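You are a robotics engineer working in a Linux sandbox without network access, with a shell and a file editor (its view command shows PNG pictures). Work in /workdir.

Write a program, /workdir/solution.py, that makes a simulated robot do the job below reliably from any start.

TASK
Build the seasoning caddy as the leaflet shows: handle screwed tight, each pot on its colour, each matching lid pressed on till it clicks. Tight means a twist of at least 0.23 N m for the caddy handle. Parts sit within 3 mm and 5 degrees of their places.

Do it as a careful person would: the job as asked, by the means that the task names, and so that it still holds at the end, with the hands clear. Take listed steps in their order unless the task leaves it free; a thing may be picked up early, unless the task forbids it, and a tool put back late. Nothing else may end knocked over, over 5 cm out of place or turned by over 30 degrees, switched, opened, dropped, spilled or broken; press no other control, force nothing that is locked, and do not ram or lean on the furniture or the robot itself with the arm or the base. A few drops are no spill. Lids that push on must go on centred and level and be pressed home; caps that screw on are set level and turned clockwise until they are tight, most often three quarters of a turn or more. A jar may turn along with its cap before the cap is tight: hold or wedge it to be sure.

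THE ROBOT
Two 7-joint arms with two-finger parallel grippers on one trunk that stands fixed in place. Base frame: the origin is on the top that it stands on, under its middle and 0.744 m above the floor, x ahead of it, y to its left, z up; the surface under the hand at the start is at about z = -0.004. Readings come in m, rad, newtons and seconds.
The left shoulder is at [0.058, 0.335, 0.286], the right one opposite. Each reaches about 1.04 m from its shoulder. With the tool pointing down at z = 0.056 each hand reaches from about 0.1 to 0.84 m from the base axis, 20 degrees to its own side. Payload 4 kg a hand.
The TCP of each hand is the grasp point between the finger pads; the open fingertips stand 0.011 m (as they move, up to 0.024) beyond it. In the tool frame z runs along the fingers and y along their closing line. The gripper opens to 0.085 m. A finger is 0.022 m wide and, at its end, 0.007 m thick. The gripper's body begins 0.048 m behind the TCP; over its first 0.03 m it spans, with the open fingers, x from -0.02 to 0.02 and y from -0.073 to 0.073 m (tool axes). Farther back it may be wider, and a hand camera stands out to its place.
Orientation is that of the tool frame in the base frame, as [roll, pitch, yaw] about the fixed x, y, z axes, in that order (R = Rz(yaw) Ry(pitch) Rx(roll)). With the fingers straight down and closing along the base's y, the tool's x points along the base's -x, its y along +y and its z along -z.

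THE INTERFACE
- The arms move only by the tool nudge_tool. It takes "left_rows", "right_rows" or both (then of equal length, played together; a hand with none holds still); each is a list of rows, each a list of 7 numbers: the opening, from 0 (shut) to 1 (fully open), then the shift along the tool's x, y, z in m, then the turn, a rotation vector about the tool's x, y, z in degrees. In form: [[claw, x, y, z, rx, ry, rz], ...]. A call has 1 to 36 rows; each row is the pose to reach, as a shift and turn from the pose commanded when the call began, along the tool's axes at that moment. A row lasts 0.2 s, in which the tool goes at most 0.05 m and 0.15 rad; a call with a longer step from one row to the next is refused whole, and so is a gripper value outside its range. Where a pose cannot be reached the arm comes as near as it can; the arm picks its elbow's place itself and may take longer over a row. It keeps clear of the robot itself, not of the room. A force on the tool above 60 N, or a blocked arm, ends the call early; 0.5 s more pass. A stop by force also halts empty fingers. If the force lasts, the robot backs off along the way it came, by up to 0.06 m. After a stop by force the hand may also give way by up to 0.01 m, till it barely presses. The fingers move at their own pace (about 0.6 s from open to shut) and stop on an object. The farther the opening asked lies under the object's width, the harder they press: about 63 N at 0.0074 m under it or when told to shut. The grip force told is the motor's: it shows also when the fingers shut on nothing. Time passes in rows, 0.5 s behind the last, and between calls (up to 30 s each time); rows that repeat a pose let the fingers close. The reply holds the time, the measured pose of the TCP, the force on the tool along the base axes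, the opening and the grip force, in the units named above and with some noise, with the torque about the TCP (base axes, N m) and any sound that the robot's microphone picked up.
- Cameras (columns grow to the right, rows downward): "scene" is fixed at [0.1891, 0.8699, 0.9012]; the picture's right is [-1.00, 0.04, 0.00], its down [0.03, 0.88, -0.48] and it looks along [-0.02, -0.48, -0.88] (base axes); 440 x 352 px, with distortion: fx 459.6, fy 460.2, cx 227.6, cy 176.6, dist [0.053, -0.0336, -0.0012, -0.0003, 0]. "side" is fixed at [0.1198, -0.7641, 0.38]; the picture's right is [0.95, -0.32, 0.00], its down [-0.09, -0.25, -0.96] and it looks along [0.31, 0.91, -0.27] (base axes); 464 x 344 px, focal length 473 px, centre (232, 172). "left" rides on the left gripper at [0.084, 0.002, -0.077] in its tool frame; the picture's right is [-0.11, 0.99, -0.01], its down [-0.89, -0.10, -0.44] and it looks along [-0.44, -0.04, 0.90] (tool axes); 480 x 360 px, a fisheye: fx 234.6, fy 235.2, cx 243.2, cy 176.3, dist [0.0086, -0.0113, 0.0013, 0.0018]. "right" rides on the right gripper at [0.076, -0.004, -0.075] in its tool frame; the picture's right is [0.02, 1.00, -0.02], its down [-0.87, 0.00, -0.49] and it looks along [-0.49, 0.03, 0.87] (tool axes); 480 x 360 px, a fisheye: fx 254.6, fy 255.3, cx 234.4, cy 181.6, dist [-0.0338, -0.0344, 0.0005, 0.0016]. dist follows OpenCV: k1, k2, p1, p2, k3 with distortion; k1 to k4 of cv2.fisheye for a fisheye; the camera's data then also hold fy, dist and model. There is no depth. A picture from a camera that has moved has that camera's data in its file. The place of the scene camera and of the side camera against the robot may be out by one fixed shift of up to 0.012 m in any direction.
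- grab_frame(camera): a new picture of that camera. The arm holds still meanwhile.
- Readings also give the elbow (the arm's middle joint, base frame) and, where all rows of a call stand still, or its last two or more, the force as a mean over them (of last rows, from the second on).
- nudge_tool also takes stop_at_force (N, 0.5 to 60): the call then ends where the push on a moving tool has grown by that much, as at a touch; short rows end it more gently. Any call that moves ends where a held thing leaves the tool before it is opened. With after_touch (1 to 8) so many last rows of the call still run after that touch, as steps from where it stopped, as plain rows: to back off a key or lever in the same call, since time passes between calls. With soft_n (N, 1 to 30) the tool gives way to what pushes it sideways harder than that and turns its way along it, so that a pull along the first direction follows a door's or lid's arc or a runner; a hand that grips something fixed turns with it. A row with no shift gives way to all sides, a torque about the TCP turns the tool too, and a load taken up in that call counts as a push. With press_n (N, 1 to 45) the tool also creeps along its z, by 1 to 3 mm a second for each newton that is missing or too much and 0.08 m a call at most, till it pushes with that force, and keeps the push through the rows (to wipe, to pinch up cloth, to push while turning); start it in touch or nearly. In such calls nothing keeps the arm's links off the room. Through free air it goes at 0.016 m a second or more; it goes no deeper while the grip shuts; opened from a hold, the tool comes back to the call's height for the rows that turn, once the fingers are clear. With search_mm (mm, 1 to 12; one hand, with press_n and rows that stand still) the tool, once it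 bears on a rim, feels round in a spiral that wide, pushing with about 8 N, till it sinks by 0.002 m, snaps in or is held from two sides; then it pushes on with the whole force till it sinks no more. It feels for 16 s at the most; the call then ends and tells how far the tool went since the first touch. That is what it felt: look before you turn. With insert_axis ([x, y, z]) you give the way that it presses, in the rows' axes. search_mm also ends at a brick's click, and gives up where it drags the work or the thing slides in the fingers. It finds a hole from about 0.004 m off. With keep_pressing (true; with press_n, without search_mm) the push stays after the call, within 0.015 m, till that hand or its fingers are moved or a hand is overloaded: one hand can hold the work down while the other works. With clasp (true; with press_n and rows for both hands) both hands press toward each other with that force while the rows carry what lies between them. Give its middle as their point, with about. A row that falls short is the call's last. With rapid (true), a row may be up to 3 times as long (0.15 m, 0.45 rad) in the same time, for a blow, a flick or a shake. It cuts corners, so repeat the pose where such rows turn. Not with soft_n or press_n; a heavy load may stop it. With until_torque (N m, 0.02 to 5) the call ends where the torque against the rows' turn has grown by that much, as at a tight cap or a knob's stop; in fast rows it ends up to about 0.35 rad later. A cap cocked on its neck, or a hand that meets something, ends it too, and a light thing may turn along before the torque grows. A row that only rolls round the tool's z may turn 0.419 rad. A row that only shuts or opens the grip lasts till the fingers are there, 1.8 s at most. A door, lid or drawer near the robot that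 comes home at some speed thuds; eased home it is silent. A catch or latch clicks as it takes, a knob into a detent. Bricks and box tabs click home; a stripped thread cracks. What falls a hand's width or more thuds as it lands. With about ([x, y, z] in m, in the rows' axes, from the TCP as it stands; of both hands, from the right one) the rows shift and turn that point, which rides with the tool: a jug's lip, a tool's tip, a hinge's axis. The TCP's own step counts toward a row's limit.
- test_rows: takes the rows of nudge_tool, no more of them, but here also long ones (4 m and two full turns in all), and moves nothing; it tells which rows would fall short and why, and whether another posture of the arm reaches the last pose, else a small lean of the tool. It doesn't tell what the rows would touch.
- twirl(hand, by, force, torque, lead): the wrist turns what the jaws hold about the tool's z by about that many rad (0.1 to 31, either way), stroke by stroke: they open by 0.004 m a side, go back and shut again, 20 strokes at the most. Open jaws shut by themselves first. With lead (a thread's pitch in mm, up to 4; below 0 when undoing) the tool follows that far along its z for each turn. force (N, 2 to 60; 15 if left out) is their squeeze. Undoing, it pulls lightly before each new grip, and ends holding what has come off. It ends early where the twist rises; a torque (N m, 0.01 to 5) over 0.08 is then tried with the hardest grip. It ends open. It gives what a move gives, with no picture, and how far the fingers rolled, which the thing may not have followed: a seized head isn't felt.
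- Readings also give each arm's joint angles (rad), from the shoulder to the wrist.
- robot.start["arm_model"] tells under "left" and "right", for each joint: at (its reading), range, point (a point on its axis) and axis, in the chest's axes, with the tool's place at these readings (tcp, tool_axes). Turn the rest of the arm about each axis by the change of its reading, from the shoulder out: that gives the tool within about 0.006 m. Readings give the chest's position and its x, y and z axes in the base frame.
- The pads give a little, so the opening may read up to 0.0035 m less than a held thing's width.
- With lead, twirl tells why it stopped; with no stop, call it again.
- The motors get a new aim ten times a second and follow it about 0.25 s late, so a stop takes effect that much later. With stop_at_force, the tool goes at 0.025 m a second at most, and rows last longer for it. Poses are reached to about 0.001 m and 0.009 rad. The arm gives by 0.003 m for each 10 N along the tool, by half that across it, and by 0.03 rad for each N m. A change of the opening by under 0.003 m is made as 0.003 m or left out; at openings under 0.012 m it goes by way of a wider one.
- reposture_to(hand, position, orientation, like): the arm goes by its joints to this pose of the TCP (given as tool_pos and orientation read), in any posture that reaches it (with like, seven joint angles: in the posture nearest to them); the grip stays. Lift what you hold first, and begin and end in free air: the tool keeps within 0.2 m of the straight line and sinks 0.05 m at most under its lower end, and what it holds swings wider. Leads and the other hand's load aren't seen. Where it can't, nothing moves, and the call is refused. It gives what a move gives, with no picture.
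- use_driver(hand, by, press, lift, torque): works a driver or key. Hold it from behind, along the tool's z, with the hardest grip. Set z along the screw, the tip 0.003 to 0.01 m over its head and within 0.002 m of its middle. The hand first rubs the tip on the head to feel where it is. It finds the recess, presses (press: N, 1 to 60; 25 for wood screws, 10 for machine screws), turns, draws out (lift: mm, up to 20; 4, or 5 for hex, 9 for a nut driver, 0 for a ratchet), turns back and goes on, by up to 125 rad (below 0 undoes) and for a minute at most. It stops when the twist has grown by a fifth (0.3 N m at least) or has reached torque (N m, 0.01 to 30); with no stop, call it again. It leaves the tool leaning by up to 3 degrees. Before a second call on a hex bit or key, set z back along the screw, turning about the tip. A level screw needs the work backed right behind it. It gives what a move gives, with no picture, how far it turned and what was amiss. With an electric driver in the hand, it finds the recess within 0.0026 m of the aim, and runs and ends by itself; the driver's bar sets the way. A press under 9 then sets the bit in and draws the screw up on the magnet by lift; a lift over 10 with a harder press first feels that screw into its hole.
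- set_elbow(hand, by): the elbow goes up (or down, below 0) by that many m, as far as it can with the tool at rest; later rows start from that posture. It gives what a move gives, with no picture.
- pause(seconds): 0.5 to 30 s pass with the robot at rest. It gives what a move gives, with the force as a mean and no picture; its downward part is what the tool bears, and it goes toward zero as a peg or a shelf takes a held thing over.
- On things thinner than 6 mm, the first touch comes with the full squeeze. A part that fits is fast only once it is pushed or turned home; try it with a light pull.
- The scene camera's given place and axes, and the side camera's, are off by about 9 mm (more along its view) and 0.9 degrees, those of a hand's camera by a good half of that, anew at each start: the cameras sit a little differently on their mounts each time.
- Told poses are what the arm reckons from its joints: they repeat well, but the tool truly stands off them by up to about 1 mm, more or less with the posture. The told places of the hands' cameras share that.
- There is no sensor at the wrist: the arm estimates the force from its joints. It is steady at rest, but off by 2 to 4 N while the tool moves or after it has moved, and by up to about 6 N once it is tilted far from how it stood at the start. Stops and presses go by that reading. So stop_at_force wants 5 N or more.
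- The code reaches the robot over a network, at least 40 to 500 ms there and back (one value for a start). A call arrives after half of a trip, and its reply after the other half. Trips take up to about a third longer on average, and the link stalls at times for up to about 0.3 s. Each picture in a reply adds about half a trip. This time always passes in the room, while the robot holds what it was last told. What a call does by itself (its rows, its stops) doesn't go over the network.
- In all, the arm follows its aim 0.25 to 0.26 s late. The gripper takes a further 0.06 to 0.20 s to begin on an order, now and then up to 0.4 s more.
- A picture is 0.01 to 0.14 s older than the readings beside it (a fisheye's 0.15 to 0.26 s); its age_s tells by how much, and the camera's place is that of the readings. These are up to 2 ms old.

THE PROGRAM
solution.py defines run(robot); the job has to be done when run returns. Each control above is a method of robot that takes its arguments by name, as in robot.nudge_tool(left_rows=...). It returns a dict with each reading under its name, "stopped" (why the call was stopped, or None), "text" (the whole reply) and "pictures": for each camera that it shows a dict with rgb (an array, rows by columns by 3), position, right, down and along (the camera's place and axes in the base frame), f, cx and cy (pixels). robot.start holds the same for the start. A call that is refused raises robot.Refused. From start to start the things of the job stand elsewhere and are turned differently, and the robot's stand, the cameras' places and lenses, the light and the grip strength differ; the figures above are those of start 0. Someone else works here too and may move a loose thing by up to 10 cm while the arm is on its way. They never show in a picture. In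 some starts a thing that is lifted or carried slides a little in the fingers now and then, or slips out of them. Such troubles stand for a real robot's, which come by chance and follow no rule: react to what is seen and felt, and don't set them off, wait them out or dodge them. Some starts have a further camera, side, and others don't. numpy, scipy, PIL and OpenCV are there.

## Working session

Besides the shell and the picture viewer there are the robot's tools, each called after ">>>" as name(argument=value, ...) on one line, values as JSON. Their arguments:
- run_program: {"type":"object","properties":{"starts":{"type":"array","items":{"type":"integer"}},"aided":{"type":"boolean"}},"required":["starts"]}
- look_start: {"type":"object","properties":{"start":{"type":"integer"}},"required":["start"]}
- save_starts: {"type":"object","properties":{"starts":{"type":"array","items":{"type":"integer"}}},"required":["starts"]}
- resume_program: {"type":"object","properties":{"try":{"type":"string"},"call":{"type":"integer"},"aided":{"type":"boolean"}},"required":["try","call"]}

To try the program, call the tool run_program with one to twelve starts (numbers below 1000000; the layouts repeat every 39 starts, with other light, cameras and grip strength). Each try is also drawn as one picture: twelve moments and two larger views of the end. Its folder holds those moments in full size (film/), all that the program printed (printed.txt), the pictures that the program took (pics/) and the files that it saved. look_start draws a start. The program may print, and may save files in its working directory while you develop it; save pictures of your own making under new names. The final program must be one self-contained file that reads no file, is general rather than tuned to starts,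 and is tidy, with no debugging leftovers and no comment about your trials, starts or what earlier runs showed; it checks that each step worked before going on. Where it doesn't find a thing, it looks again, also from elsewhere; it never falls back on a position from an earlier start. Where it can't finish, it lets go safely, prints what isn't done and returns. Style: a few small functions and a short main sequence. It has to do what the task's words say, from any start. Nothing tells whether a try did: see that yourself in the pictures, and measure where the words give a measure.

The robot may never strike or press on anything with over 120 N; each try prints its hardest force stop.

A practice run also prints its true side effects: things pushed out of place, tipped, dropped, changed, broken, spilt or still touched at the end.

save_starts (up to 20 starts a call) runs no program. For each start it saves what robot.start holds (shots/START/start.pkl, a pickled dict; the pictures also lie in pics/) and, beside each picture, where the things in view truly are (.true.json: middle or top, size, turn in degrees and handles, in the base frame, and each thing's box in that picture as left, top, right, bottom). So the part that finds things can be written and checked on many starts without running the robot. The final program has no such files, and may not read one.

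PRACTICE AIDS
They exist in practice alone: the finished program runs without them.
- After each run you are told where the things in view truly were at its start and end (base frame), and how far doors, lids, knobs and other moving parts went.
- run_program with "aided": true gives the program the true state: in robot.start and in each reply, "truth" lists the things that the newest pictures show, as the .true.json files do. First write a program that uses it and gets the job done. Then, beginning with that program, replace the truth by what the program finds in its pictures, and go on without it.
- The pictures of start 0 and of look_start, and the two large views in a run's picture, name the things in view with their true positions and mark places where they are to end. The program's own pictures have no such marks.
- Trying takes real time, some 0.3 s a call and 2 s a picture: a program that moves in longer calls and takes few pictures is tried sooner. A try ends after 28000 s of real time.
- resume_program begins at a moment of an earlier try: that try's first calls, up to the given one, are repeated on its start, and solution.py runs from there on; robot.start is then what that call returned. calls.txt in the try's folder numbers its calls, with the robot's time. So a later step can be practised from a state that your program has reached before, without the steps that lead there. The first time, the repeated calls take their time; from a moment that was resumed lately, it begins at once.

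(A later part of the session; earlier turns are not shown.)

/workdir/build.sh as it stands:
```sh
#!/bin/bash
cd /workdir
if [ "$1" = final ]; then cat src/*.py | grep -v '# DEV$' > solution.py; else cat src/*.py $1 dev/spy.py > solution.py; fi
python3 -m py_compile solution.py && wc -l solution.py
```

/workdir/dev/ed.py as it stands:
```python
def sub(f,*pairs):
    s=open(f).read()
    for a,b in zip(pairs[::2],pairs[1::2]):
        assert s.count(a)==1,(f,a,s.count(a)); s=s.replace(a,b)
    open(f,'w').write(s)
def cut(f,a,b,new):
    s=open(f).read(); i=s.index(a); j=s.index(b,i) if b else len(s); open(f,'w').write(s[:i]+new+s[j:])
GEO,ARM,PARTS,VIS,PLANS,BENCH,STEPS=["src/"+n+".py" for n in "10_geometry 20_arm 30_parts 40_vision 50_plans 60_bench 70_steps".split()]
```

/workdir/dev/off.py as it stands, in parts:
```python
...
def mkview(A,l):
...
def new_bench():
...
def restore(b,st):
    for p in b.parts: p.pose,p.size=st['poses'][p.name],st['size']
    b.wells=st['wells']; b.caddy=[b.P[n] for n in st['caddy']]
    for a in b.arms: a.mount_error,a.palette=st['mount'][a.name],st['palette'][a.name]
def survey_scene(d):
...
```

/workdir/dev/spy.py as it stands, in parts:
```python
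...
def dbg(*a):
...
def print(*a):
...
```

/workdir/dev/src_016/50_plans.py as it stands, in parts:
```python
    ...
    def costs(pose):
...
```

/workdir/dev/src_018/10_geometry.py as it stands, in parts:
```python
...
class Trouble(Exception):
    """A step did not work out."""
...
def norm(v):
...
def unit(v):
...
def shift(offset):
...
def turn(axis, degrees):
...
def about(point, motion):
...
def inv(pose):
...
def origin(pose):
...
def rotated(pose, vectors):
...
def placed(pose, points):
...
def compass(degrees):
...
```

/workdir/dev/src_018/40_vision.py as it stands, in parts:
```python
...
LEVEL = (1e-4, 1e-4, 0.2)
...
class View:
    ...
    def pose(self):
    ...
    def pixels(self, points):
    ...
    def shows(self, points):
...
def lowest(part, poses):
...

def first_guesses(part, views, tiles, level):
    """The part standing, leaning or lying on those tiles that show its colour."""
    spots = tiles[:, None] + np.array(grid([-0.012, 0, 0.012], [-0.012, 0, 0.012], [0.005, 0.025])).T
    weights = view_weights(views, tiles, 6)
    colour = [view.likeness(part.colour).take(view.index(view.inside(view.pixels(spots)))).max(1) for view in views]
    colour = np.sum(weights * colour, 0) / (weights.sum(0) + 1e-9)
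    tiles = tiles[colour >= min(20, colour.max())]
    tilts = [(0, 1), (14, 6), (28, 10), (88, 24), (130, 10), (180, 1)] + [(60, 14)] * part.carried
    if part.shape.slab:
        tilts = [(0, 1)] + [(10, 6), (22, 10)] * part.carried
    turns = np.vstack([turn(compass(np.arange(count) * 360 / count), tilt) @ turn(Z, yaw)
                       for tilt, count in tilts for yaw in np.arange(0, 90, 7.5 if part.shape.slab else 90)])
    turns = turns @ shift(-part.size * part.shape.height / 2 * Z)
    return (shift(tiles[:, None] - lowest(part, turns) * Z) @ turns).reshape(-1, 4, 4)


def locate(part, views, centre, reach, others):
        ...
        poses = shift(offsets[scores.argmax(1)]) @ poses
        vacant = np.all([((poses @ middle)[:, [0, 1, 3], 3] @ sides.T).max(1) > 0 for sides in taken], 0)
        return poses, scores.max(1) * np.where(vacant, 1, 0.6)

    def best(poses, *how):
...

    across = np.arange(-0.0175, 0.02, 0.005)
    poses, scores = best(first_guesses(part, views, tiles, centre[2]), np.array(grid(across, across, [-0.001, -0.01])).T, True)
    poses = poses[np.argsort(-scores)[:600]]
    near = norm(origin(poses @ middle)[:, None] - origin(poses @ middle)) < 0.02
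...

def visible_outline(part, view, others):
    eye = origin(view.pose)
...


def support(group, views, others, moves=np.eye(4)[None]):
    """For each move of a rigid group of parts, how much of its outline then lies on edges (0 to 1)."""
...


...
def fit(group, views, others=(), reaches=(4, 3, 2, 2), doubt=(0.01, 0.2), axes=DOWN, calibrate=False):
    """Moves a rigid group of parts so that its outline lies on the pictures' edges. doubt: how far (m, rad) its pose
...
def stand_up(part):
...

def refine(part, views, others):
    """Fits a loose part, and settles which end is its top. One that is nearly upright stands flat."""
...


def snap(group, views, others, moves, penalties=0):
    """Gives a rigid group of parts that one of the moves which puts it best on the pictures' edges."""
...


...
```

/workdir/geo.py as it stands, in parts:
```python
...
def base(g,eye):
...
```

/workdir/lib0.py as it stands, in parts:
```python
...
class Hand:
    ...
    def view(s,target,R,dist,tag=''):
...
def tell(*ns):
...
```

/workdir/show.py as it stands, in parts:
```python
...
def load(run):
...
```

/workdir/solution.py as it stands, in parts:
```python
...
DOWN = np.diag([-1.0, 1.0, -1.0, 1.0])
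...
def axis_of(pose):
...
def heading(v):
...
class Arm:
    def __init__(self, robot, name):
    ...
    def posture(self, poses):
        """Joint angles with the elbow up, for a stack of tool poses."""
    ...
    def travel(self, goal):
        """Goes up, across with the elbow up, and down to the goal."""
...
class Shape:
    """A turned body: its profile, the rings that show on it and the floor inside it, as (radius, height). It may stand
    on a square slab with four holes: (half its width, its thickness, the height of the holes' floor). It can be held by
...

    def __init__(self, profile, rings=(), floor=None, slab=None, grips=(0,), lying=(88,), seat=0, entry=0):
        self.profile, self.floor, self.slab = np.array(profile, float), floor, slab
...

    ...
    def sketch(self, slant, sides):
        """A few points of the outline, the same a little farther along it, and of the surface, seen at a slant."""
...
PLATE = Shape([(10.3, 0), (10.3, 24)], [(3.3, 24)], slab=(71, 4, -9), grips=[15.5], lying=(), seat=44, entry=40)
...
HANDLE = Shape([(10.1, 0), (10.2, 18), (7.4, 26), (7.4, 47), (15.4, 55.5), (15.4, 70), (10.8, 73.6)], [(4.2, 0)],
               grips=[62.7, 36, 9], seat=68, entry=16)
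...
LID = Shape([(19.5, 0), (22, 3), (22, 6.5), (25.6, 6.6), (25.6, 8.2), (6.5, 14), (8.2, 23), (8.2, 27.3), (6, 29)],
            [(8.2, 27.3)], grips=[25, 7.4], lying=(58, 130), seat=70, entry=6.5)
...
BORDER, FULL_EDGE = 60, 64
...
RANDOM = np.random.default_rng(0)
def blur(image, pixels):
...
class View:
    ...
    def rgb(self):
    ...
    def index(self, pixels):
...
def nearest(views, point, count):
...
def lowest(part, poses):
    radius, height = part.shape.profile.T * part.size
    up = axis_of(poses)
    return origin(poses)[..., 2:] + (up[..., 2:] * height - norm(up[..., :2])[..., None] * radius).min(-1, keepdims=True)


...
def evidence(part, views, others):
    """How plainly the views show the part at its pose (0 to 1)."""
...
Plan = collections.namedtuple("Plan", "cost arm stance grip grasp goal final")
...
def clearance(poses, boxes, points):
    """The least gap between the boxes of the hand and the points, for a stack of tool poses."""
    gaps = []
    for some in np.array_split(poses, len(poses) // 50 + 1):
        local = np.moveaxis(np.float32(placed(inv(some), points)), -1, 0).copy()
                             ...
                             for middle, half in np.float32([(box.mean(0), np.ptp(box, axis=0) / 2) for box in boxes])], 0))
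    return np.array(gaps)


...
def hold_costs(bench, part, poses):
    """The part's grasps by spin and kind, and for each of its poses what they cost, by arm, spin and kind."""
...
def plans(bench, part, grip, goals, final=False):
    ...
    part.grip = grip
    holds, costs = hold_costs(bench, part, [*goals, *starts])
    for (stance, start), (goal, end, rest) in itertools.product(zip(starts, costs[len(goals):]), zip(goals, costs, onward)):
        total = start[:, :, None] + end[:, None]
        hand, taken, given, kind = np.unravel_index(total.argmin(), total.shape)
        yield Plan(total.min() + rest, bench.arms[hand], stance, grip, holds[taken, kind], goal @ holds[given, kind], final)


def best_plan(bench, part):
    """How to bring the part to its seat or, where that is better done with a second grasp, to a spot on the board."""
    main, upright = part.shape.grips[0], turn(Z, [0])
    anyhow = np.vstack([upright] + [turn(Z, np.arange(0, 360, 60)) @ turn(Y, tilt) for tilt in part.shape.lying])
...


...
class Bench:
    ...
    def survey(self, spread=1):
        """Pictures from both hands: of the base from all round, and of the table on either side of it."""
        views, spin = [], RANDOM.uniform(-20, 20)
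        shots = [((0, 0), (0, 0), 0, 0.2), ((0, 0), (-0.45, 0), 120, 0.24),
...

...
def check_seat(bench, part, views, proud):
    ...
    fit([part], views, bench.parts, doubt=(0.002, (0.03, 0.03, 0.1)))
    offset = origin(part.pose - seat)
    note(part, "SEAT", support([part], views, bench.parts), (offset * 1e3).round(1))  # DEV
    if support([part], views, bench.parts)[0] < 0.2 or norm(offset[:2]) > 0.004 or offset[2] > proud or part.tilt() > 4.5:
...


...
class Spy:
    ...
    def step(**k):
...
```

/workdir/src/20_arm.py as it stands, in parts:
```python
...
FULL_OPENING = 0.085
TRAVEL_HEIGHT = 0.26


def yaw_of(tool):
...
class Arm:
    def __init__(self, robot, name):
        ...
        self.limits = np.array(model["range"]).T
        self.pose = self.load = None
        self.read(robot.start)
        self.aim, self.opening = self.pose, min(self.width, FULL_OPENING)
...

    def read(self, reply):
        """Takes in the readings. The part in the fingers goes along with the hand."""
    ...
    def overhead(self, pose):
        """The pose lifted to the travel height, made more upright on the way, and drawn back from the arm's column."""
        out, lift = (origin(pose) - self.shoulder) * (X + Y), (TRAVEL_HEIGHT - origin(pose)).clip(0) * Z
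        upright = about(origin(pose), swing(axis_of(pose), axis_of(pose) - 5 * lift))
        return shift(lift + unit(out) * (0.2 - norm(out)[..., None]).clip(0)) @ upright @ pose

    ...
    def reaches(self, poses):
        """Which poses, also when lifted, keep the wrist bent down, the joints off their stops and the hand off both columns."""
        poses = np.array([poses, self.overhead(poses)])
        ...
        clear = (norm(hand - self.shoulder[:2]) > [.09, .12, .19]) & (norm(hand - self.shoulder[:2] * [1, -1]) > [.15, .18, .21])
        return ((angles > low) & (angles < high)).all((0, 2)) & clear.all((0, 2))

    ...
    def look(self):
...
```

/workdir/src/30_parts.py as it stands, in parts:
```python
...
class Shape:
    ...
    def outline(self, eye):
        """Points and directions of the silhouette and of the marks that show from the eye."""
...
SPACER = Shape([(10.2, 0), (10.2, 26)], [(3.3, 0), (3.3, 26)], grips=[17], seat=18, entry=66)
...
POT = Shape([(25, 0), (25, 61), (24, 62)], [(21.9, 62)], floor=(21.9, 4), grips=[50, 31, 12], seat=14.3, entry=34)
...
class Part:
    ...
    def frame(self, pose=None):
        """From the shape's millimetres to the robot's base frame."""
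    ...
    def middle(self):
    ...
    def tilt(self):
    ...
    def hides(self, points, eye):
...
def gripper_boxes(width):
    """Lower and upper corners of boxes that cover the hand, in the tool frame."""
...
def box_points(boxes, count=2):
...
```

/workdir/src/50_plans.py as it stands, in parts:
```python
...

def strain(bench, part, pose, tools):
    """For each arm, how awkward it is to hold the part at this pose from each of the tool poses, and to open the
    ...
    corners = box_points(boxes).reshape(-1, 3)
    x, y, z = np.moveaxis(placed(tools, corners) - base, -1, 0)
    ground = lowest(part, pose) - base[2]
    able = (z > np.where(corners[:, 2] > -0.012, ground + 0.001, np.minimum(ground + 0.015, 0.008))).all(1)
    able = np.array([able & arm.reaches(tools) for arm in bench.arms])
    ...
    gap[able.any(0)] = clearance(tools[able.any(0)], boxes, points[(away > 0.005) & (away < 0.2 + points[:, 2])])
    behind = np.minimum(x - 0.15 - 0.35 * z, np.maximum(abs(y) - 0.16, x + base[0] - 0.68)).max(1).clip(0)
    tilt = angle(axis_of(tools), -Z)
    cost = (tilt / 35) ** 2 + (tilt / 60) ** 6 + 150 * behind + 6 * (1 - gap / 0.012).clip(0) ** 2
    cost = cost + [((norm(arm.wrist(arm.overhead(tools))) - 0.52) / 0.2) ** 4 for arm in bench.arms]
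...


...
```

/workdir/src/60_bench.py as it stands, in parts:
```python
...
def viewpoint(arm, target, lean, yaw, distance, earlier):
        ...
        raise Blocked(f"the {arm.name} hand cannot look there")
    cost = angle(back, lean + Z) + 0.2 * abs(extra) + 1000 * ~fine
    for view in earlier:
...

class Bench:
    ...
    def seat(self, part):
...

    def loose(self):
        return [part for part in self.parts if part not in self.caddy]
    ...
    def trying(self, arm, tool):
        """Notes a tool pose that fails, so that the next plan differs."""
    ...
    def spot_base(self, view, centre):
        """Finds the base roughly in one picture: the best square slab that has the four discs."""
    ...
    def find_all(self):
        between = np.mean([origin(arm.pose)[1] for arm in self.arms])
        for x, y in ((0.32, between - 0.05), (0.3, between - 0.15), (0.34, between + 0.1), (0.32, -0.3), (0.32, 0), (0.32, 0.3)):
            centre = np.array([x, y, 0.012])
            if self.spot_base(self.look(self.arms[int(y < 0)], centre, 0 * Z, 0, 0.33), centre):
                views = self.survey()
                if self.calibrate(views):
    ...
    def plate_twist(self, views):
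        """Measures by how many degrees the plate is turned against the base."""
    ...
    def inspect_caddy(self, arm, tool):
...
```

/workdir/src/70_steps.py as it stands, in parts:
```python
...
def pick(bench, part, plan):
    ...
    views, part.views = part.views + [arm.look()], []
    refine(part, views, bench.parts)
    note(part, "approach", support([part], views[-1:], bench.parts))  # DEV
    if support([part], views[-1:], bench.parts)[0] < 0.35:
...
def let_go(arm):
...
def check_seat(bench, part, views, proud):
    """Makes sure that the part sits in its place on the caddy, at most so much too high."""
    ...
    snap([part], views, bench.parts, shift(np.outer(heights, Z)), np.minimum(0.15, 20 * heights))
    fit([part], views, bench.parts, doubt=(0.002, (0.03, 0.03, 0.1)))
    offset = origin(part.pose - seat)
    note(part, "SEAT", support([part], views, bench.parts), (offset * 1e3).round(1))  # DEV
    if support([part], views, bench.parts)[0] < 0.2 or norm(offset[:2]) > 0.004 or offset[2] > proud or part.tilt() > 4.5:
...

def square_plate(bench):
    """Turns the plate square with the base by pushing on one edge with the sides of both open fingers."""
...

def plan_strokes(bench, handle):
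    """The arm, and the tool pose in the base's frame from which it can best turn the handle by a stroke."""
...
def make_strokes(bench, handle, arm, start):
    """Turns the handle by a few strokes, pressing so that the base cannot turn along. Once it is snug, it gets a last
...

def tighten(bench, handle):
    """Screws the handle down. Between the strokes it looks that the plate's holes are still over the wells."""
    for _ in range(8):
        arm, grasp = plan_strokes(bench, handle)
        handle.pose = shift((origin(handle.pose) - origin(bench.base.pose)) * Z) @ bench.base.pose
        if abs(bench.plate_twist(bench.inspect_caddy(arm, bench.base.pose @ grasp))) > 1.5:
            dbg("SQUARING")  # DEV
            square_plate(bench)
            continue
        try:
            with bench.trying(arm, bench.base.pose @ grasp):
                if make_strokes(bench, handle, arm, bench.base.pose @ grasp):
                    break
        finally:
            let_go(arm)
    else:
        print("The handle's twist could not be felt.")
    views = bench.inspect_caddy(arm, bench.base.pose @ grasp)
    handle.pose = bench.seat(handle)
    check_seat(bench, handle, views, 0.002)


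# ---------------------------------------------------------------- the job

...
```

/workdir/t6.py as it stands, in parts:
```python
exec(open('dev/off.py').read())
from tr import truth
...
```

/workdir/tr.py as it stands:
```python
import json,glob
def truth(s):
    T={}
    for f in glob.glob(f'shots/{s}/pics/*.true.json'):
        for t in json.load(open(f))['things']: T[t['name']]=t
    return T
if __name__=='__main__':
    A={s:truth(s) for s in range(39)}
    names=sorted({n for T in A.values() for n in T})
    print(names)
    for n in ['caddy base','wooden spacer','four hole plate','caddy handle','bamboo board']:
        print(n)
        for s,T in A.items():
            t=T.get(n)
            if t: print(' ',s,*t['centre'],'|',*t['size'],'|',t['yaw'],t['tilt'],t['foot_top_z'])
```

View /workdir/v/a.png

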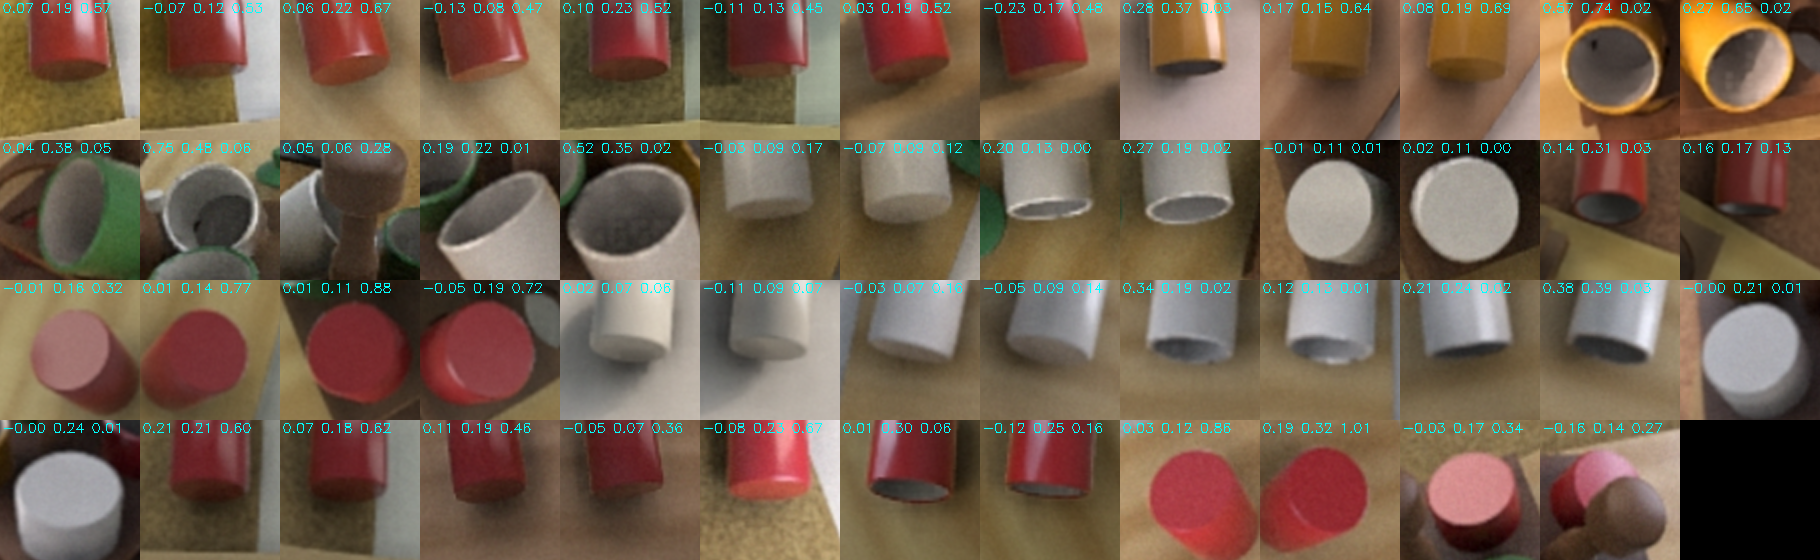

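```bash
cd /workdir && cp -r src dev/src_019 && python3 - <<'E'
exec(open('dev/ed.py').read())
cut(VIS,'def refine(part, views, others):','def snap(group','''def fit_loose(part, views, others):
    """Fits a loose part. One that is nearly upright stands flat."""
    fit([part], views, others)
    if part.tilt() < (1.5 if part.shape.slab else 6):
        stand_up(part)
        fit([part], views, others, (2, 2), (0.01, LEVEL))


def openness(pot, height, view, others):
    """Above zero where this end of the pot looks like its mouth: grey inside or, on the white pot, darker than the rim."""
    eye, points = origin(view.pose), compass(np.arange(0, 360, 15))[:, None] * np.arange(6, 25)[:, None]
    points = placed(pot.frame(), points + height * Z)
    tones = cv2.remap(view.tones(), np.float32(view.pixels(points)), None, cv2.INTER_LINEAR)
    inside = np.median(tones[:, :9], (0, 1))
    bright_rim = np.percentile(tones[:, -5:, 0].max(1), 30) - inside[0] - 0.08
    grey = 0.17 - min(norm(inside[1:] - view.arm.palette["white"]), 0.34)
    facing = unit(eye - points.mean((0, 1))) @ unit(points.mean((0, 1)) - pot.middle())
    shown = in_sight(pot, points[:, 6], view, others).mean()
    return max(facing - 0.15, 0) * shown ** 4 * (bright_rim if pot.colour == "white" else grey)


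def find_top(part, views, others):
    """Settles which end is the top, for the parts whose outline does not tell."""
    wrong = part.shape is SPACER and part.tilt() > 135
    if part.shape is POT:
        wrong = sum(openness(part, POT.height, view, others) - openness(part, 0, view, others) for view in views) < 0
    if wrong:
        part.pose = about(part.middle(), turn(part.pose[:3, 0], 180)) @ part.pose


def refine(part, views, others):
    fit([part], views, others, (4, 3))
    find_top(part, views, others)
    fit_loose(part, views, others)


''')
cut(VIS,'def visible_outline(part, view, others):','def support(group','''def in_sight(part, points, view, others):
    """Which of the part's points are in the picture and not behind another part."""
    shown = view.shows(points)
    for other in others:
        if other is not part and other.pose is not None:
            shown &= ~other.hides(points, origin(view.pose))
    return shown


def visible_outline(part, view, others):
    points, ways = part.shape.outline(placed(inv(part.frame()), origin(view.pose))[0])
    points, ways = placed(part.frame(), points), rotated(part.pose, ways)
    shown = in_sight(part, points, view, others)
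    return points[shown], ways[shown]


''')
sub(STEPS,'    refine(part, views, bench.parts)\n','    fit_loose(part, views, bench.parts)\n',
 '''doubt=(0.002, (0.03, 0.03, 0.1)))
''','''doubt=(0.002, (0.03, 0.03, 0.1)))
    find_top(part, views, bench.parts)
''')
sub(ARM,'TRAVEL_HEIGHT = 0.26\n','TRAVEL_HEIGHT = 0.26\nROOM = np.array([0.37, 0.64, 1])  # the free space ahead of the caddy, to its left and above it\n',
 '        self.pose = self.load = None\n','        self.pose = self.load = self.site = None\n',
 '''made more upright on the way, and drawn back from the arm's column."""''','''made more upright, and drawn back from the walls and the arm's column."""''',
 '''        return shift(lift + unit(out)''','''        back = (self.site + ROOM - 0.12 - origin(pose)).clip(None, 0)
        return shift(lift + back + unit(out)''',
 '''the joints off their stops and the hand off both columns."""''','''the joints off their stops and the hand in free space."""''',
 '''        return ((angles > low) & (angles < high)).all((0, 2)) & clear.all((0, 2))''',
 '''        indoors = placed(poses, HAND_CORNERS).max(2) < self.site + ROOM
        return np.dstack([angles > low, angles < high, clear, indoors]).all((0, 2))''')
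open(PARTS,'a').write('''

HAND_CORNERS = box_points(gripper_boxes(FULL_OPENING)[[3, 7, 10, 11, 12]]).reshape(-1, 3)
''')
sub(PLANS,'def strain(bench, part, pose, tools):','''def behind(points):
    """How far these points, taken from the caddy, reach into the corner behind the board where the leaflet leans."""
    x, y, z = np.moveaxis(points, -1, 0)
    return np.minimum(x - 0.15 - 0.35 * z, -y - 0.16).max(-1).clip(0)


def strain(bench, part, pose, tools):''',
'''    x, y, z = np.moveaxis(placed(tools, corners) - base, -1, 0)
    ground = lowest(part, pose) - base[2]
    able = (z > np.where(''','''    hand, ground = placed(tools, corners) - base, lowest(part, pose) - base[2]
    able = (hand[..., 2] > np.where(''',
'''    behind = np.minimum(x - 0.15 - 0.35 * z, np.maximum(abs(y) - 0.16, x + base[0] - 0.68)).max(1).clip(0)
''','','150 * behind +','150 * behind(hand) +')
sub(BENCH,'0.2 * abs(extra) + 1000 * ~fine','0.2 * abs(extra) + 1000 * (~fine + behind(placed(poses, HAND_CORNERS) - arm.site))',
'''        for x, y in ((0.32, between - 0.05), (0.3, between - 0.15), (0.34, between + 0.1), (0.32, -0.3), (0.32, 0), (0.32, 0.3)):
            centre = np.array([x, y, 0.012])
            if self.spot_base(self.look(self.arms[int(y < 0)], centre, 0 * Z, 0, 0.33), centre):
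''','''        for x, y in ((0.32, -0.05), (0.3, -0.15), (0.34, 0.1), (0.26, 0), (0.32, -0.3), (0.32, 0.25)):
            centre = np.array([x, between + y, 0.012])
            self.work_at(centre)
            if self.spot_base(self.look(self.arms[int(centre[1] < 0)], centre, 0 * Z, 0, 0.33), centre):
                self.work_at(origin(self.base.pose))
''','''    def loose(self):''','''    def work_at(self, site):
        for arm in self.arms:
            arm.site = site

    def loose(self):''')
sub('dev/off.py',"    for a in b.arms: a.mount_error,a.palette","    b.work_at(origin(b.base.pose))\n    for a in b.arms: a.mount_error,a.palette")
E
python3 - <<'E'
import json,glob,numpy as np
R=[]
for s in range(39):
    T={}
    for f in glob.glob(f'/workdir/shots/{s}/pics/*.true.json'):
        d=json.load(open(f)); d=d if isinstance(d,list) else d.get('things',d)
        for t in d: T[t['name']]=t
    n=[k for k in T if 'leaflet' in k]
    if n and 'caddy base' in T: R.append([*np.subtract(T[n[0]]['centre'],T['caddy base']['centre']),*T[n[0]]['size']])
R=np.array(R); print(len(R),R.min(0),R.max(0))
E
cat t6.py; cat t10.py
```

```text
25 [ 0.229 -0.484  0.067  0.39   0.179  0.246] [ 0.341 -0.376  0.092  0.451  0.207  0.285]
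exec(open('dev/off.py').read())
from tr import truth
F={int(d.split('start')[1]):f for d,f in {**pickle.load(open('found0.pkl','rb')),**pickle.load(open('found1.pkl','rb'))}.items()}
def tscene(s,flip=0):
    T=truth(s); A=fake_arms(s); tb=T['caddy base']; size=tb['size'][0]/150
    base=Part('caddy base',BASE); base.size=size; base.pose=shift(np.r_[tb['centre'][:2],tb['foot_top_z'][0]])@turn(Z,tb['yaw'])
    P={p.name:p for p in all_parts(size)}
    order=['wooden spacer','four hole plate','caddy handle']+[c+' seasoning pot' for c in COLOURS]+[c+' pot lid' for c in COLOURS]
    out=[]
    for n in order:
        p=P[n]
        if s in F: p.pose=F[s][n]
        elif n in T: t=T[n]; p.pose=shift(np.array(t['centre']))@turn(Z,t['yaw']+flip+(-105 if 'handle' in n else 90*('plate' not in n)))@turn(Y,t['tilt'])@shift(-size*p.shape.height/2*Z)
        else: continue
        out.append(p)
    def seat(p):
        w=WELLS[COLOURS.index(p.colour)] if p.colour!='wood' else 0
        return base.pose@shift(p.size*(w+p.shape.seat*Z))
    return types.SimpleNamespace(arms=list(A.values()),base=base,parts=[base]+out,failures=[],seat=seat)
if __name__=='__main__':
  for s in eval(sys.argv[1]):
    b=tscene(s,int(sys.argv[2])); o=[]; t0=time.time()
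    for p in b.parts[1:]:
      w=''
      for k in range(3):
        try: pl=best_plan(b,p)
        except Trouble: w+='NONE'; break
        w+=f"{pl.arm.name[0]}{angle(axis_of(p.pose@pl.grasp),-Z):.0f}/{angle(axis_of(pl.goal),-Z):.0f}:{pl.cost:.0f}" if pl.cost>5 or k else pl.arm.name[0]
        p.pose=pl.goal@inv(pl.grasp)
        if pl.final: break
        w+='>'
      o.append(w); p.pose=b.seat(p)
    print(s,'*'*(s in F),*o,round(time.time()-t0))
"planner Monte Carlo: a part dropped at a random place in a random stable pose"
exec(open('t6.py').read().split("if __name__")[0])
rng=np.random.default_rng(int(sys.argv[2])); res=collections.defaultdict(list)
for it in range(int(sys.argv[1])):
    s=int(rng.integers(39)); b=tscene(s); kinds=eval(sys.argv[3]) if len(sys.argv)>3 else [1,3,3,4,6,8,10]
    if len(b.parts)<12: continue
    k=int(rng.choice(kinds)); p=b.parts[k]
    for q in b.parts[1:k]: q.pose=b.seat(q)
    tilt=rng.choice({SPACER:[90],HANDLE:[84,84,84,180],POT:[90,90,180],LID:[128],PLATE:[0]}[p.shape])
    start=p.middle(); z0=origin(b.base.pose)[2]
    for _ in range(500):
        u=rng.uniform(); c=start*u+(1-u)*origin(b.base.pose)+rng.normal(0,.05,3); c[2]=0
        p.pose=shift(c)@turn(Z,rng.uniform(0,360))@turn(Y,tilt)@shift(-p.size*p.shape.height/2*Z)
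        p.pose=shift((z0-lowest(p,p.pose)-.011*(abs(c[0]-origin(b.base.pose)[0]-.03)>.13))*Z)@p.pose
        if min(q.shape.gap(placed(inv(q.frame()),p.skin())).min() for q in b.parts if q is not p)>0 and min(norm((p.skin()-o)[:,:2]).min() for o in [a.shoulder for a in b.arms]+[0*Z])>.06: break
    w=''; ok=False; t0=time.time(); near=spatial.cKDTree(obstacles(b,p)).query(p.skin())[0].min()
    for j in range(4):
        pl=best_plan(b,p); g=pl.grip
        w+=f" {pl.arm.name[0]}{angle(axis_of(p.pose@pl.grasp),-Z):.0f}/{angle(axis_of(pl.goal),-Z):.0f}:{pl.cost:.0f}"+('' if g==p.shape.grips[0] else f'g{p.shape.grips.index(g)}')
        if pl.cost>=IMPOSSIBLE: break
        p.pose=pl.goal@inv(pl.grasp)
        if pl.final: ok=True; break
        if p.tilt()<65:
            stand_up(p); p.pose=shift((z0-lowest(p,p.pose))*Z)@p.pose
    res[p.name.split()[-1],int(tilt)].append(ok)
    print('ok ' if ok else 'BAD',s,p.name,tilt,c[:2].round(2),f'near{near*1e3:.0f}',w,f'{time.time()-t0:.0f}s',flush=True)
print({k:f'{sum(v)}/{len(v)}' for k,v in res.items()})
```

```bash
cd /workdir && sed -i 's/    return types.SimpleNamespace(arms=list(A.values())/    for a in A.values(): a.site=origin(base.pose)\n    return types.SimpleNamespace(arms=list(A.values())/' t6.py && cat > t20.py <<'E'
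exec(open('dev/off.py').read())
D=pickle.load(open('pots.pkl','rb')); b=new_bench(); R=[]
for d,i,what,name,tt,st,ls in D:
    restore(b,st); p=b.P[name]; VS=[mkview(b.A,l) for l in ls]
    t=[openness(p,62,v,b.parts) for v in VS]; f=[openness(p,0,v,b.parts) for v in VS]
    if tt>45: print(d,i,name,tt,round(p.tilt()),'top',round(sum(t)*1e3),'foot',round(sum(f)*1e3),end=' | ')
    else: R.append(sum(t)-sum(f))
print(np.sort(R)[:8]*1e3,np.median(R)*1e3)
E
python3 t20.py; (python3 t6.py "range(0,20)" 0 > o1.txt & python3 t6.py "range(20,39)" 0 > o2.txt; wait; cat o1.txt o2.txt | sed -E 's/ [lr]( |$)/ /g; s/ [lr]( |$)/ /g' | cut -c1-110)
```

```text
018_start21 91 red pot 90 91 top 0 foot -36 | 018_start21 96 red pot 90 92 top 0 foot -47 | 018_start23 277 red pot 90 91 top 0 foot -42 | 018_start23 282 red pot 90 91 top 0 foot -32 | 018_start26 89 yellow pot 90 89 top 11 foot 0 | 018_start26 94 yellow pot 90 92 top 0 foot -44 | 019_start44 132 yellow pot 50 49 top 214 foot 0 | 019_start50 87 green pot 54 53 top 49 foot 0 | 019_start50 119 white pot 46 45 top 539 foot 0 | 019_start50 121 white pot 46 45 top 277 foot 0 | 019_start53 133 white pot 90 89 top -39 foot 0 | 019_start53 160 white pot 90 90 top 0 foot 42 | 019_start53 165 white pot 180 1 top -120 foot 0 | 019_start55 117 red pot 90 89 top 0 foot 43 | 019_start55 122 red pot 180 0 top -229 foot 0 | 019_start55 127 red pot 174 2 top -253 foot 0 | 019_start58 71 green pot 90 90 top 0 foot 0 | 019_start58 101 white pot 90 89 top -43 foot 0 | 019_start58 106 white pot 90 92 top 0 foot -30 | 019_start58 109 white pot 90 90 top 0 foot 46 | 019_start58 114 white pot 90 91 top 0 foot 50 | 019_start58 119 white pot 180 2 top -105 foot 0 | 019_start62 82 red pot 90 90 top 0 foot -57 | 019_start62 87 red pot 90 92 top 0 foot -46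 | 019_start70 123 red pot 90 88 top 0 foot 0 | 019_start70 150 red pot 90 89 top -24 foot 0 | 019_start70 155 red pot 90 90 top 0 foot 14 | 019_start70 160 red pot 180 0 top -240 foot 0 | 019_start70 165 red pot 180 1 top -113 foot 0 | [ 91.4   93.48  97.64  97.76 100.99 101.52 112.94 114.62] 205.53384992143958
0 * r16/8:12>l43/45:6 l20/30:6 l20/20:5 l 17
1  r33/50:6 l l 7
2 * l15/60:9 r r 7
3  r17/2:12>l48/40:6 l l 14
4  l23/60:7 l l 7
5  l1/3:12>l48/40:6 l r 16
6  r38/45:5 l l 8
7  r30/60:8 r20/20:7 r11/5:5 r 7
8 * l37/50:9 r31/55:9 l l 10
9  r28/60:10 l l15/15:5 10
10  r1/7:12>l48/40:6 l15/15:5 l l30/30:10 18
11  l6/2:15>l48/40:6 r r 16
12  r49/35:5 l l 7
13  r11/3:17>r48/40:6 l r 16
14 * l21/70:13 l10/10:6 l 8
15  l43/55:8 l l 7
16 * l2/12:13>l48/40:6 l30/30:7 r 17
17  r37/45:5 l r 7
18  r7/2:12>l48/40:6 l l 13
19  r7/2:12>l48/40:6 l10/10:7 l 14
20  l23/60:7 l r 8
21 * r21/17:14>r38/50:6 r51/40:9>r0/0:1 r 18
22  r36/50:8 l25/25:5 l 7
23  r39/45:8 r45/45:9>r0/0:1 r r40/40:10>r0/0:1 11
24 * r26/65:13 l33/50:6 l l 9
25 * r27/60:14 r r 15
26 * r33/65:10 l19/8:16>l48/40:9>l0/0:1 l 22
27  l36/50:8 l5/5:5 l 9
28  r33/50:8 l l 7
29 * r37/55:10 r16/2:12>r48/40:6 l l 20
30  r23/65:11 r5/5:7 r 8
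31 * l44/45:16 r19/8:12>r43/45:6 l l 21
32  r30/30:6 r35/50:8 r r 6
33 * r35/50:8>l0/0:0 r39/40:12 r 11
34  l4/12:14>l38/50:6 l l 16
35  r27/22:14>r48/40:6 r25/25:5 r 15
36  r39/45:6 l l 6
37 * r23/65:9 r22/25:5 r 9
38  r20/60:10 r r 9
```

```bash
cd /workdir && python3 - <<'E'
exec(open('dev/ed.py').read())
cut(STEPS,'def tighten(bench, handle):','# ---------------------------------------------------------------- the job','''def tighten(bench, handle):
    """Screws the handle down. Between the strokes it looks that the plate's holes are still over the wells."""
    for _ in range(6):
        arm, grasp = plan_strokes(bench, handle)
        handle.pose = shift((origin(handle.pose) - origin(bench.base.pose)) * Z) @ bench.base.pose
        square_plate(bench, arm, bench.base.pose @ grasp)
        try:
            with bench.trying(arm, bench.base.pose @ grasp):
                if make_strokes(bench, handle, arm, bench.base.pose @ grasp):
                    break
        finally:
            let_go(arm)
    else:
        print("The handle's twist could not be felt: it may not be tight.")
    views = bench.inspect_caddy(arm, bench.base.pose @ grasp)
    handle.pose = bench.seat(handle)
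    check_seat(bench, handle, views, 0.002)


''')
sub(STEPS,'def square_plate(bench):','def push_plate(bench):',
'def plan_strokes(bench, handle):','''def square_plate(bench, arm, tool):
    """Makes sure that the plate lies square with the base, looking with this arm."""
    for degrees in (1.5, 1.5, 2.5, 4):
        if abs(bench.plate_twist(bench.inspect_caddy(arm, tool))) < degrees:
            return
        dbg("SQUARING")  # DEV
        push_plate(bench)
    raise Trouble("the plate under it stays askew")


def plan_strokes(bench, handle):''')
sub(VIS,'def first_guesses(part, views, tiles, level):','def first_guesses(part, views, tiles):','first_guesses(part, views, tiles, centre[2])','first_guesses(part, views, tiles)')
E
cat dev/ed.py; grep -n -v '# DEV$' src/*.py | awk -F: '{l=$0; sub(/^[^:]*:[^:]*:/,"",l); if (length(l)>120) print substr($1,5,2)":"$2": "l}'
```

```text
def sub(f,*pairs):
    s=open(f).read()
    for a,b in zip(pairs[::2],pairs[1::2]):
        assert s.count(a)==1,(f,a,s.count(a)); s=s.replace(a,b)
    open(f,'w').write(s)
def cut(f,a,b,new):
    s=open(f).read(); i=s.index(a); j=s.index(b,i) if b else len(s); open(f,'w').write(s[:i]+new+s[j:])
GEO,ARM,PARTS,VIS,PLANS,BENCH,STEPS=["src/"+n+".py" for n in "10_geometry 20_arm 30_parts 40_vision 50_plans 60_bench 70_steps".split()]
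20:50:         """The pose lifted to the travel height, made more upright, and drawn back from the walls and the arm's column."""
20:70:         """Which poses, also when lifted, keep the wrist bent down, the joints off their stops and the hand in free space."""
20:76:         clear = (norm(hand - self.shoulder[:2]) > [.09, .12, .19]) & (norm(hand - self.shoulder[:2] * [1, -1]) > [.15, .18, .21])
20:115:         poses = shift(self.shoulder) @ turn(Z, blend(heading(reach))) @ shift(np.outer(radius, X) + blend(reach) * Z) @ leans
20:139:                 self.call("reposture_to", hand=self.name, position=origin(via).tolist(), like=self.posture(via).tolist(),
20:176:         """Presses down and makes the turns, or stops where the twist reaches the limit. Returns the twist at the end."""
30:29:     its ends or at the heights grips, and is put on by the first of these. It may be set down upright or at the tilts lying.
40:26:         self.edges = [np.int8(np.rint(gain * FULL_EDGE * blur(doubled, width))) for width, gain in ((0.6, 1.7), (1.5, 2.2))]
40:56:         """For each pixel, by how many percent it is of this colour. The wood is also darker than most of the picture."""
40:77:         view.edges = [np.int8(edges * (1 - 0.75 * cv2.dilate(taken, np.ones((5, 5)))[..., None])) for edges in self.edges]
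40:93:     """How well the part's outline and colour agree with the pictures (0 to 1), for each pose and each offset from it."""
40:102:         edge, onward, surface = view.pixels(placed(part.frame(poses[some] @ turn(Z, heading(eye))), sketch.swapaxes(0, 1)))
40:115:     return origin(poses)[..., 2:] + (up[..., 2:] * height - norm(up[..., :2])[..., None] * radius).min(-1, keepdims=True)
40:138:     taken = [spatial.ConvexHull(other.skin()[:, :2]).equations for other in others if lowest(other, other.pose) > centre[2] - 0.015]
40:217:     strips = cv2.remap(view.rgb(), np.float32(pixels[:, None] + across[:, None] * steps[:, None]), None, cv2.INTER_CUBIC) + 16
40:229:     may be out along and about the axes. With calibrate, also corrects the parts' size and how the cameras sit on the hands."""
40:231:     doubts = np.r_[doubt[0] * np.ones(3), doubt[1] * np.ones(3), 0.1 if calibrate else 0.02, ([0.005] * 3 + [0.01] * 3) * len(arms)]
40:270:     """Above zero where this end of the pot looks like its mouth: grey inside or, on the white pot, darker than the rim."""
50:38:                              for middle, half in np.float32([(box.mean(0), np.ptp(box, axis=0) / 2) for box in boxes])], 0))
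50:102:     for (stance, start), (goal, end, rest) in itertools.product(zip(starts, costs[len(goals):]), zip(goals, costs, onward)):
50:105:         yield Plan(total.min() + rest, bench.arms[hand], stance, grip, holds[taken, kind], goal @ holds[given, kind], final)
50:113:     for good, grip, turns in [(9, main, upright)] + [(13 if grip is main else 22, grip, anyhow) for grip in part.shape.grips]:
60:6:     """The pose in reach that points at the target, near the wished lean and yaw, and not from where earlier views were taken."""
60:57:             other.travel(shift(other.shoulder + 0.24 * compass(bearing) + 0.04 * Z) @ turn(Z, bearing - 90 * other.side) @ DOWN)
60:83:                 views.append(self.look(arm, origin(self.base.pose) + spread * spot, lean, arm.side * yaw + spin, distance))
60:108:         fit([self.base], nearest(views, self.base.middle(), 20), (), (12, 12, 8, 6, 4, 3, 2, 2), (0.02, LEVEL), calibrate=True)
60:116:         """Looks for the part around the centre and, once it has been carried, on the caddy too. Returns its evidence."""
60:128:         """Finds the parts one by one, the plainest first, each among the edges that the earlier ones leave unexplained."""
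60:130:         for part in sorted(self.loose(), key=lambda part: (part is lost, (PLATE, HANDLE, LID, POT, SPACER).index(part.shape))):
60:160:         """Tells whether the last two views show the loose part where it was taken to be. If not, seeks it in all of them."""
70:50:     fit([part], [view], (), (3, 2, 2), ((0.001, 0.0003, 0.001), (0.008, 0.015, 0.05 if part.shape.slab else 0.008)), tool)
70:167:     if support([part], views, bench.parts)[0] < 0.2 or norm(offset[:2]) > 0.004 or offset[2] > proud or part.tilt() > 4.5:
70:179:             check_seat(bench, part, bench.inspect_caddy(plan.arm, plan.goal), {HANDLE: 0.01, LID: 0.004}.get(part.shape, 0.003))
70:294:         print(f"Stopped, as {trouble}. Not done: {', '.join(f'{step.__name__} the {part.name}' for step, part in steps)}.")
```

```bash
cd /workdir && python3 - <<'E'
exec(open('dev/ed.py').read())
sub(ARM,
'''The pose lifted to the travel height, made more upright, and drawn back from the walls and the arm's column.''','''The pose lifted to the travel height, made more upright, and drawn off the walls and the arm's column.''',
'''Which poses, also when lifted, keep the wrist bent down, the joints off their stops and the hand in free space.''','''Which poses, also when lifted, keep the wrist bent down, the joints off their stops and the hand clear.''',
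'''        clear = (norm(hand - self.shoulder[:2]) > [.09, .12, .19]) & (norm(hand - self.shoulder[:2] * [1, -1]) > [.15, .18, .21])
''','''        clear = norm(hand - self.shoulder[:2]) > [.09, .12, .19]
        clear &= norm(hand - self.shoulder[:2] * [1, -1]) > [.15, .18, .21]
''',
'''        poses = shift(self.shoulder) @ turn(Z, blend(heading(reach))) @ shift(np.outer(radius, X) + blend(reach) * Z) @ leans
''','''        bearings = shift(self.shoulder) @ turn(Z, blend(heading(reach)))
        poses = bearings @ shift(np.outer(radius, X) + blend(reach) * Z) @ leans
''',
'''position=origin(via).tolist(), like=self.posture(via).tolist(),
                          orientation=Rotation.from_matrix(via[:3, :3]).as_euler("xyz").tolist())''','''position=origin(via).tolist(),
                          orientation=Rotation.from_matrix(via[:3, :3]).as_euler("xyz").tolist(),
                          like=self.posture(via).tolist())''',
'''or stops where the twist reaches the limit. Returns the twist at the end.''','''or stops where the twist reaches the limit. Returns the last twist.''')
cut(PARTS,'    """A turned body:','    def __init__(self, profile','''    """A turned body.

    profile, rings, floor: its outside, the circles that show on it and the floor inside it, as (radius, height)
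    slab: a square foot with four holes, as (half its width, its thickness, the height of the holes' floor)
    grips: the heights at which it can be held, besides by its ends; it is put on by the first
    lying: the tilts, besides upright, at which it may be set down
    seat, entry: the height of its foot in the caddy, and how far above that it meets its rod, hole or pot
    """

''')
sub(VIS,
'''        self.edges = [np.int8(np.rint(gain * FULL_EDGE * blur(doubled, width))) for width, gain in ((0.6, 1.7), (1.5, 2.2))]''',
'''        self.edges = [np.int8(np.rint(gain * FULL_EDGE * blur(doubled, width)))
                      for width, gain in ((0.6, 1.7), (1.5, 2.2))]''',
'The wood is also darker than most of the picture.','Wood is also darker than most of the picture.',
'''        view.edges = [np.int8(edges * (1 - 0.75 * cv2.dilate(taken, np.ones((5, 5)))[..., None])) for edges in self.edges]''',
'''        kept = 1 - 0.75 * cv2.dilate(taken, np.ones((5, 5)))
        view.edges = [np.int8(edges * kept[..., None]) for edges in self.edges]''',
'for each pose and each offset from it.','for each pose and offset from it.',
'''        edge, onward, surface = view.pixels(placed(part.frame(poses[some] @ turn(Z, heading(eye))), sketch.swapaxes(0, 1)))''',
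'''        frames = part.frame(poses[some] @ turn(Z, heading(eye)))
        edge, onward, surface = view.pixels(placed(frames, sketch.swapaxes(0, 1)))''',
'''    up = axis_of(poses)
    return origin(poses)[..., 2:] + (up[..., 2:] * height - norm(up[..., :2])[..., None] * radius).min(-1, keepdims=True)''',
'''    rims = axis_of(poses)[..., 2:] * height - norm(axis_of(poses)[..., :2])[..., None] * radius
    return origin(poses)[..., 2:] + rims.min(-1, keepdims=True)''',
'''equations for other in others if lowest''','''equations
             for other in others if lowest''',
'''    strips = cv2.remap(view.rgb(), np.float32(pixels[:, None] + across[:, None] * steps[:, None]), None, cv2.INTER_CUBIC) + 16''',
'''    samples = np.float32(pixels[:, None] + across[:, None] * steps[:, None])
    strips = cv2.remap(view.rgb(), samples, None, cv2.INTER_CUBIC) + 16''',
'''With calibrate, also corrects the parts' size and how the cameras sit on the hands.''','''With calibrate, also corrects the parts' size and how the cameras sit.''',
'''0.1 if calibrate else 0.02, ([0.005] * 3''','''0.1 if calibrate else 0.02,
                   ([0.005] * 3''',
'''Above zero where this end of the pot looks like its mouth: grey inside or, on the white pot, darker than the rim.''','''Above zero where this end looks like the pot's mouth: grey inside or, if it is white, darker than the rim.''')
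cut(PLANS,'    gaps = []\n','    return np.array(gaps)','''    gaps, spans = [], np.float32([(box.mean(0), np.ptp(box, axis=0) / 2) for box in boxes])[..., None, None]
    for some in np.array_split(poses, len(poses) // 50 + 1):
        local = np.moveaxis(np.float32(placed(inv(some), points)), -1, 0).copy()
        gaps += list(np.min([(abs(local - middle) - half).max(0).min(1, initial=1) for middle, half in spans], 0))
''')
cut(PLANS,'    holds, costs = hold_costs(bench, part, [*goals, *starts])','def best_plan','''    holds, costs = hold_costs(bench, part, [*goals, *starts])
    for stance, start in zip(starts, costs[len(goals):]):
        for goal, end, rest in zip(goals, costs, onward):
            total = start[:, :, None] + end[:, None] + rest
            hand, taken, given, kind = np.unravel_index(total.argmin(), total.shape)
            grasp, release = holds[taken, kind], holds[given, kind]
            yield Plan(total.min(), bench.arms[hand], stance, grip, grasp, goal @ release, final)


''')
sub(PLANS,'''    for good, grip, turns in [(9, main, upright)] + [(13 if grip is main else 22, grip, anyhow) for grip in part.shape.grips]:''',
'''    detours = [(9, main, upright), (13, main, anyhow)] + [(22, grip, anyhow) for grip in part.shape.grips[1:]]
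    for good, grip, turns in detours:''')
sub(BENCH,
'''near the wished lean and yaw, and not from where earlier views were taken.''','''near the wished lean and yaw and off the earlier views.''',
'''            other.travel(shift(other.shoulder + 0.24 * compass(bearing) + 0.04 * Z) @ turn(Z, bearing - 90 * other.side) @ DOWN)''',
'''            tucked = shift([0.24, 0, 0.04]) @ turn(Z, -90 * other.side) @ DOWN
            other.travel(shift(other.shoulder) @ turn(Z, bearing) @ tucked)''',
'''        views, spin = [], RANDOM.uniform(-20, 20)''','''        views, spin, centre = [], RANDOM.uniform(-20, 20), origin(self.base.pose)''',
'''self.look(arm, origin(self.base.pose) + spread * spot''','''self.look(arm, centre + spread * spot''',
'''        fit([self.base], nearest(views, self.base.middle(), 20), (), (12, 12, 8, 6, 4, 3, 2, 2), (0.02, LEVEL), calibrate=True)
        close = nearest(views, self.base.middle(), 10)
''','''        close, most = nearest(views, self.base.middle(), 10), nearest(views, self.base.middle(), 20)
        fit([self.base], most, (), (12, 12, 8, 6, 4, 3, 2, 2), (0.02, LEVEL), calibrate=True)
''',
'''Looks for the part around the centre and, once it has been carried, on the caddy too. Returns its evidence.''','''Looks for the part around the centre and, once it has been carried, on the caddy. Returns its evidence.''',
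'''each among the edges that the earlier ones leave unexplained.''','''each among the edges that are still unexplained.''',
'''        for part in sorted(self.loose(), key=lambda part: (part is lost, (PLATE, HANDLE, LID, POT, SPACER).index(part.shape))):''',
'''        order = [PLATE, HANDLE, LID, POT, SPACER]
        for part in sorted(self.loose(), key=lambda part: (part is lost, order.index(part.shape))):''',
'''Tells whether the last two views show the loose part where it was taken to be. If not, seeks it in all of them.''','''Tells whether the last two views show the part where it was taken to be. If not, seeks it in all views.''')
sub(STEPS,
'''    fit([part], [view], (), (3, 2, 2), ((0.001, 0.0003, 0.001), (0.008, 0.015, 0.05 if part.shape.slab else 0.008)), tool)''',
'''    doubt = (0.001, 0.0003, 0.001), (0.008, 0.015, 0.05 if part.shape.slab else 0.008)
    fit([part], [view], (), (3, 2, 2), doubt, tool)''',
'''    offset = origin(part.pose - seat)
''','''    offset, shown = origin(part.pose - seat), support([part], views, bench.parts)[0]
''',
'''    if support([part], views, bench.parts)[0] < 0.2 or norm(offset''','''    if shown < 0.2 or norm(offset''',
'''            check_seat(bench, part, bench.inspect_caddy(plan.arm, plan.goal), {HANDLE: 0.01, LID: 0.004}.get(part.shape, 0.003))''',
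'''            proud = {HANDLE: 0.01, LID: 0.004}.get(part.shape, 0.003)
            check_seat(bench, part, bench.inspect_caddy(plan.arm, plan.goal), proud)''',
'''        print(f"Stopped, as {trouble}. Not done: {', '.join(f'{step.__name__} the {part.name}' for step, part in steps)}.")''',
'''        left = ", ".join(f"{step.__name__} the {part.name}" for step, part in steps)
        print(f"Stopped, as {trouble}. Not done: {left}.")''')
E
./build.sh final; awk 'length>120' solution.py; python3 t6.py "[0,26]" 0; ./build.sh
```

```text
1412 solution.py
0 * l l r16/8:12>l43/45:6 l l l20/30:6 l20/20:5 l l l l 14
26 * l l r33/65:10 l l l19/8:16>l48/40:9>l0/0:1 l l l l l 18
1555 solution.py
```

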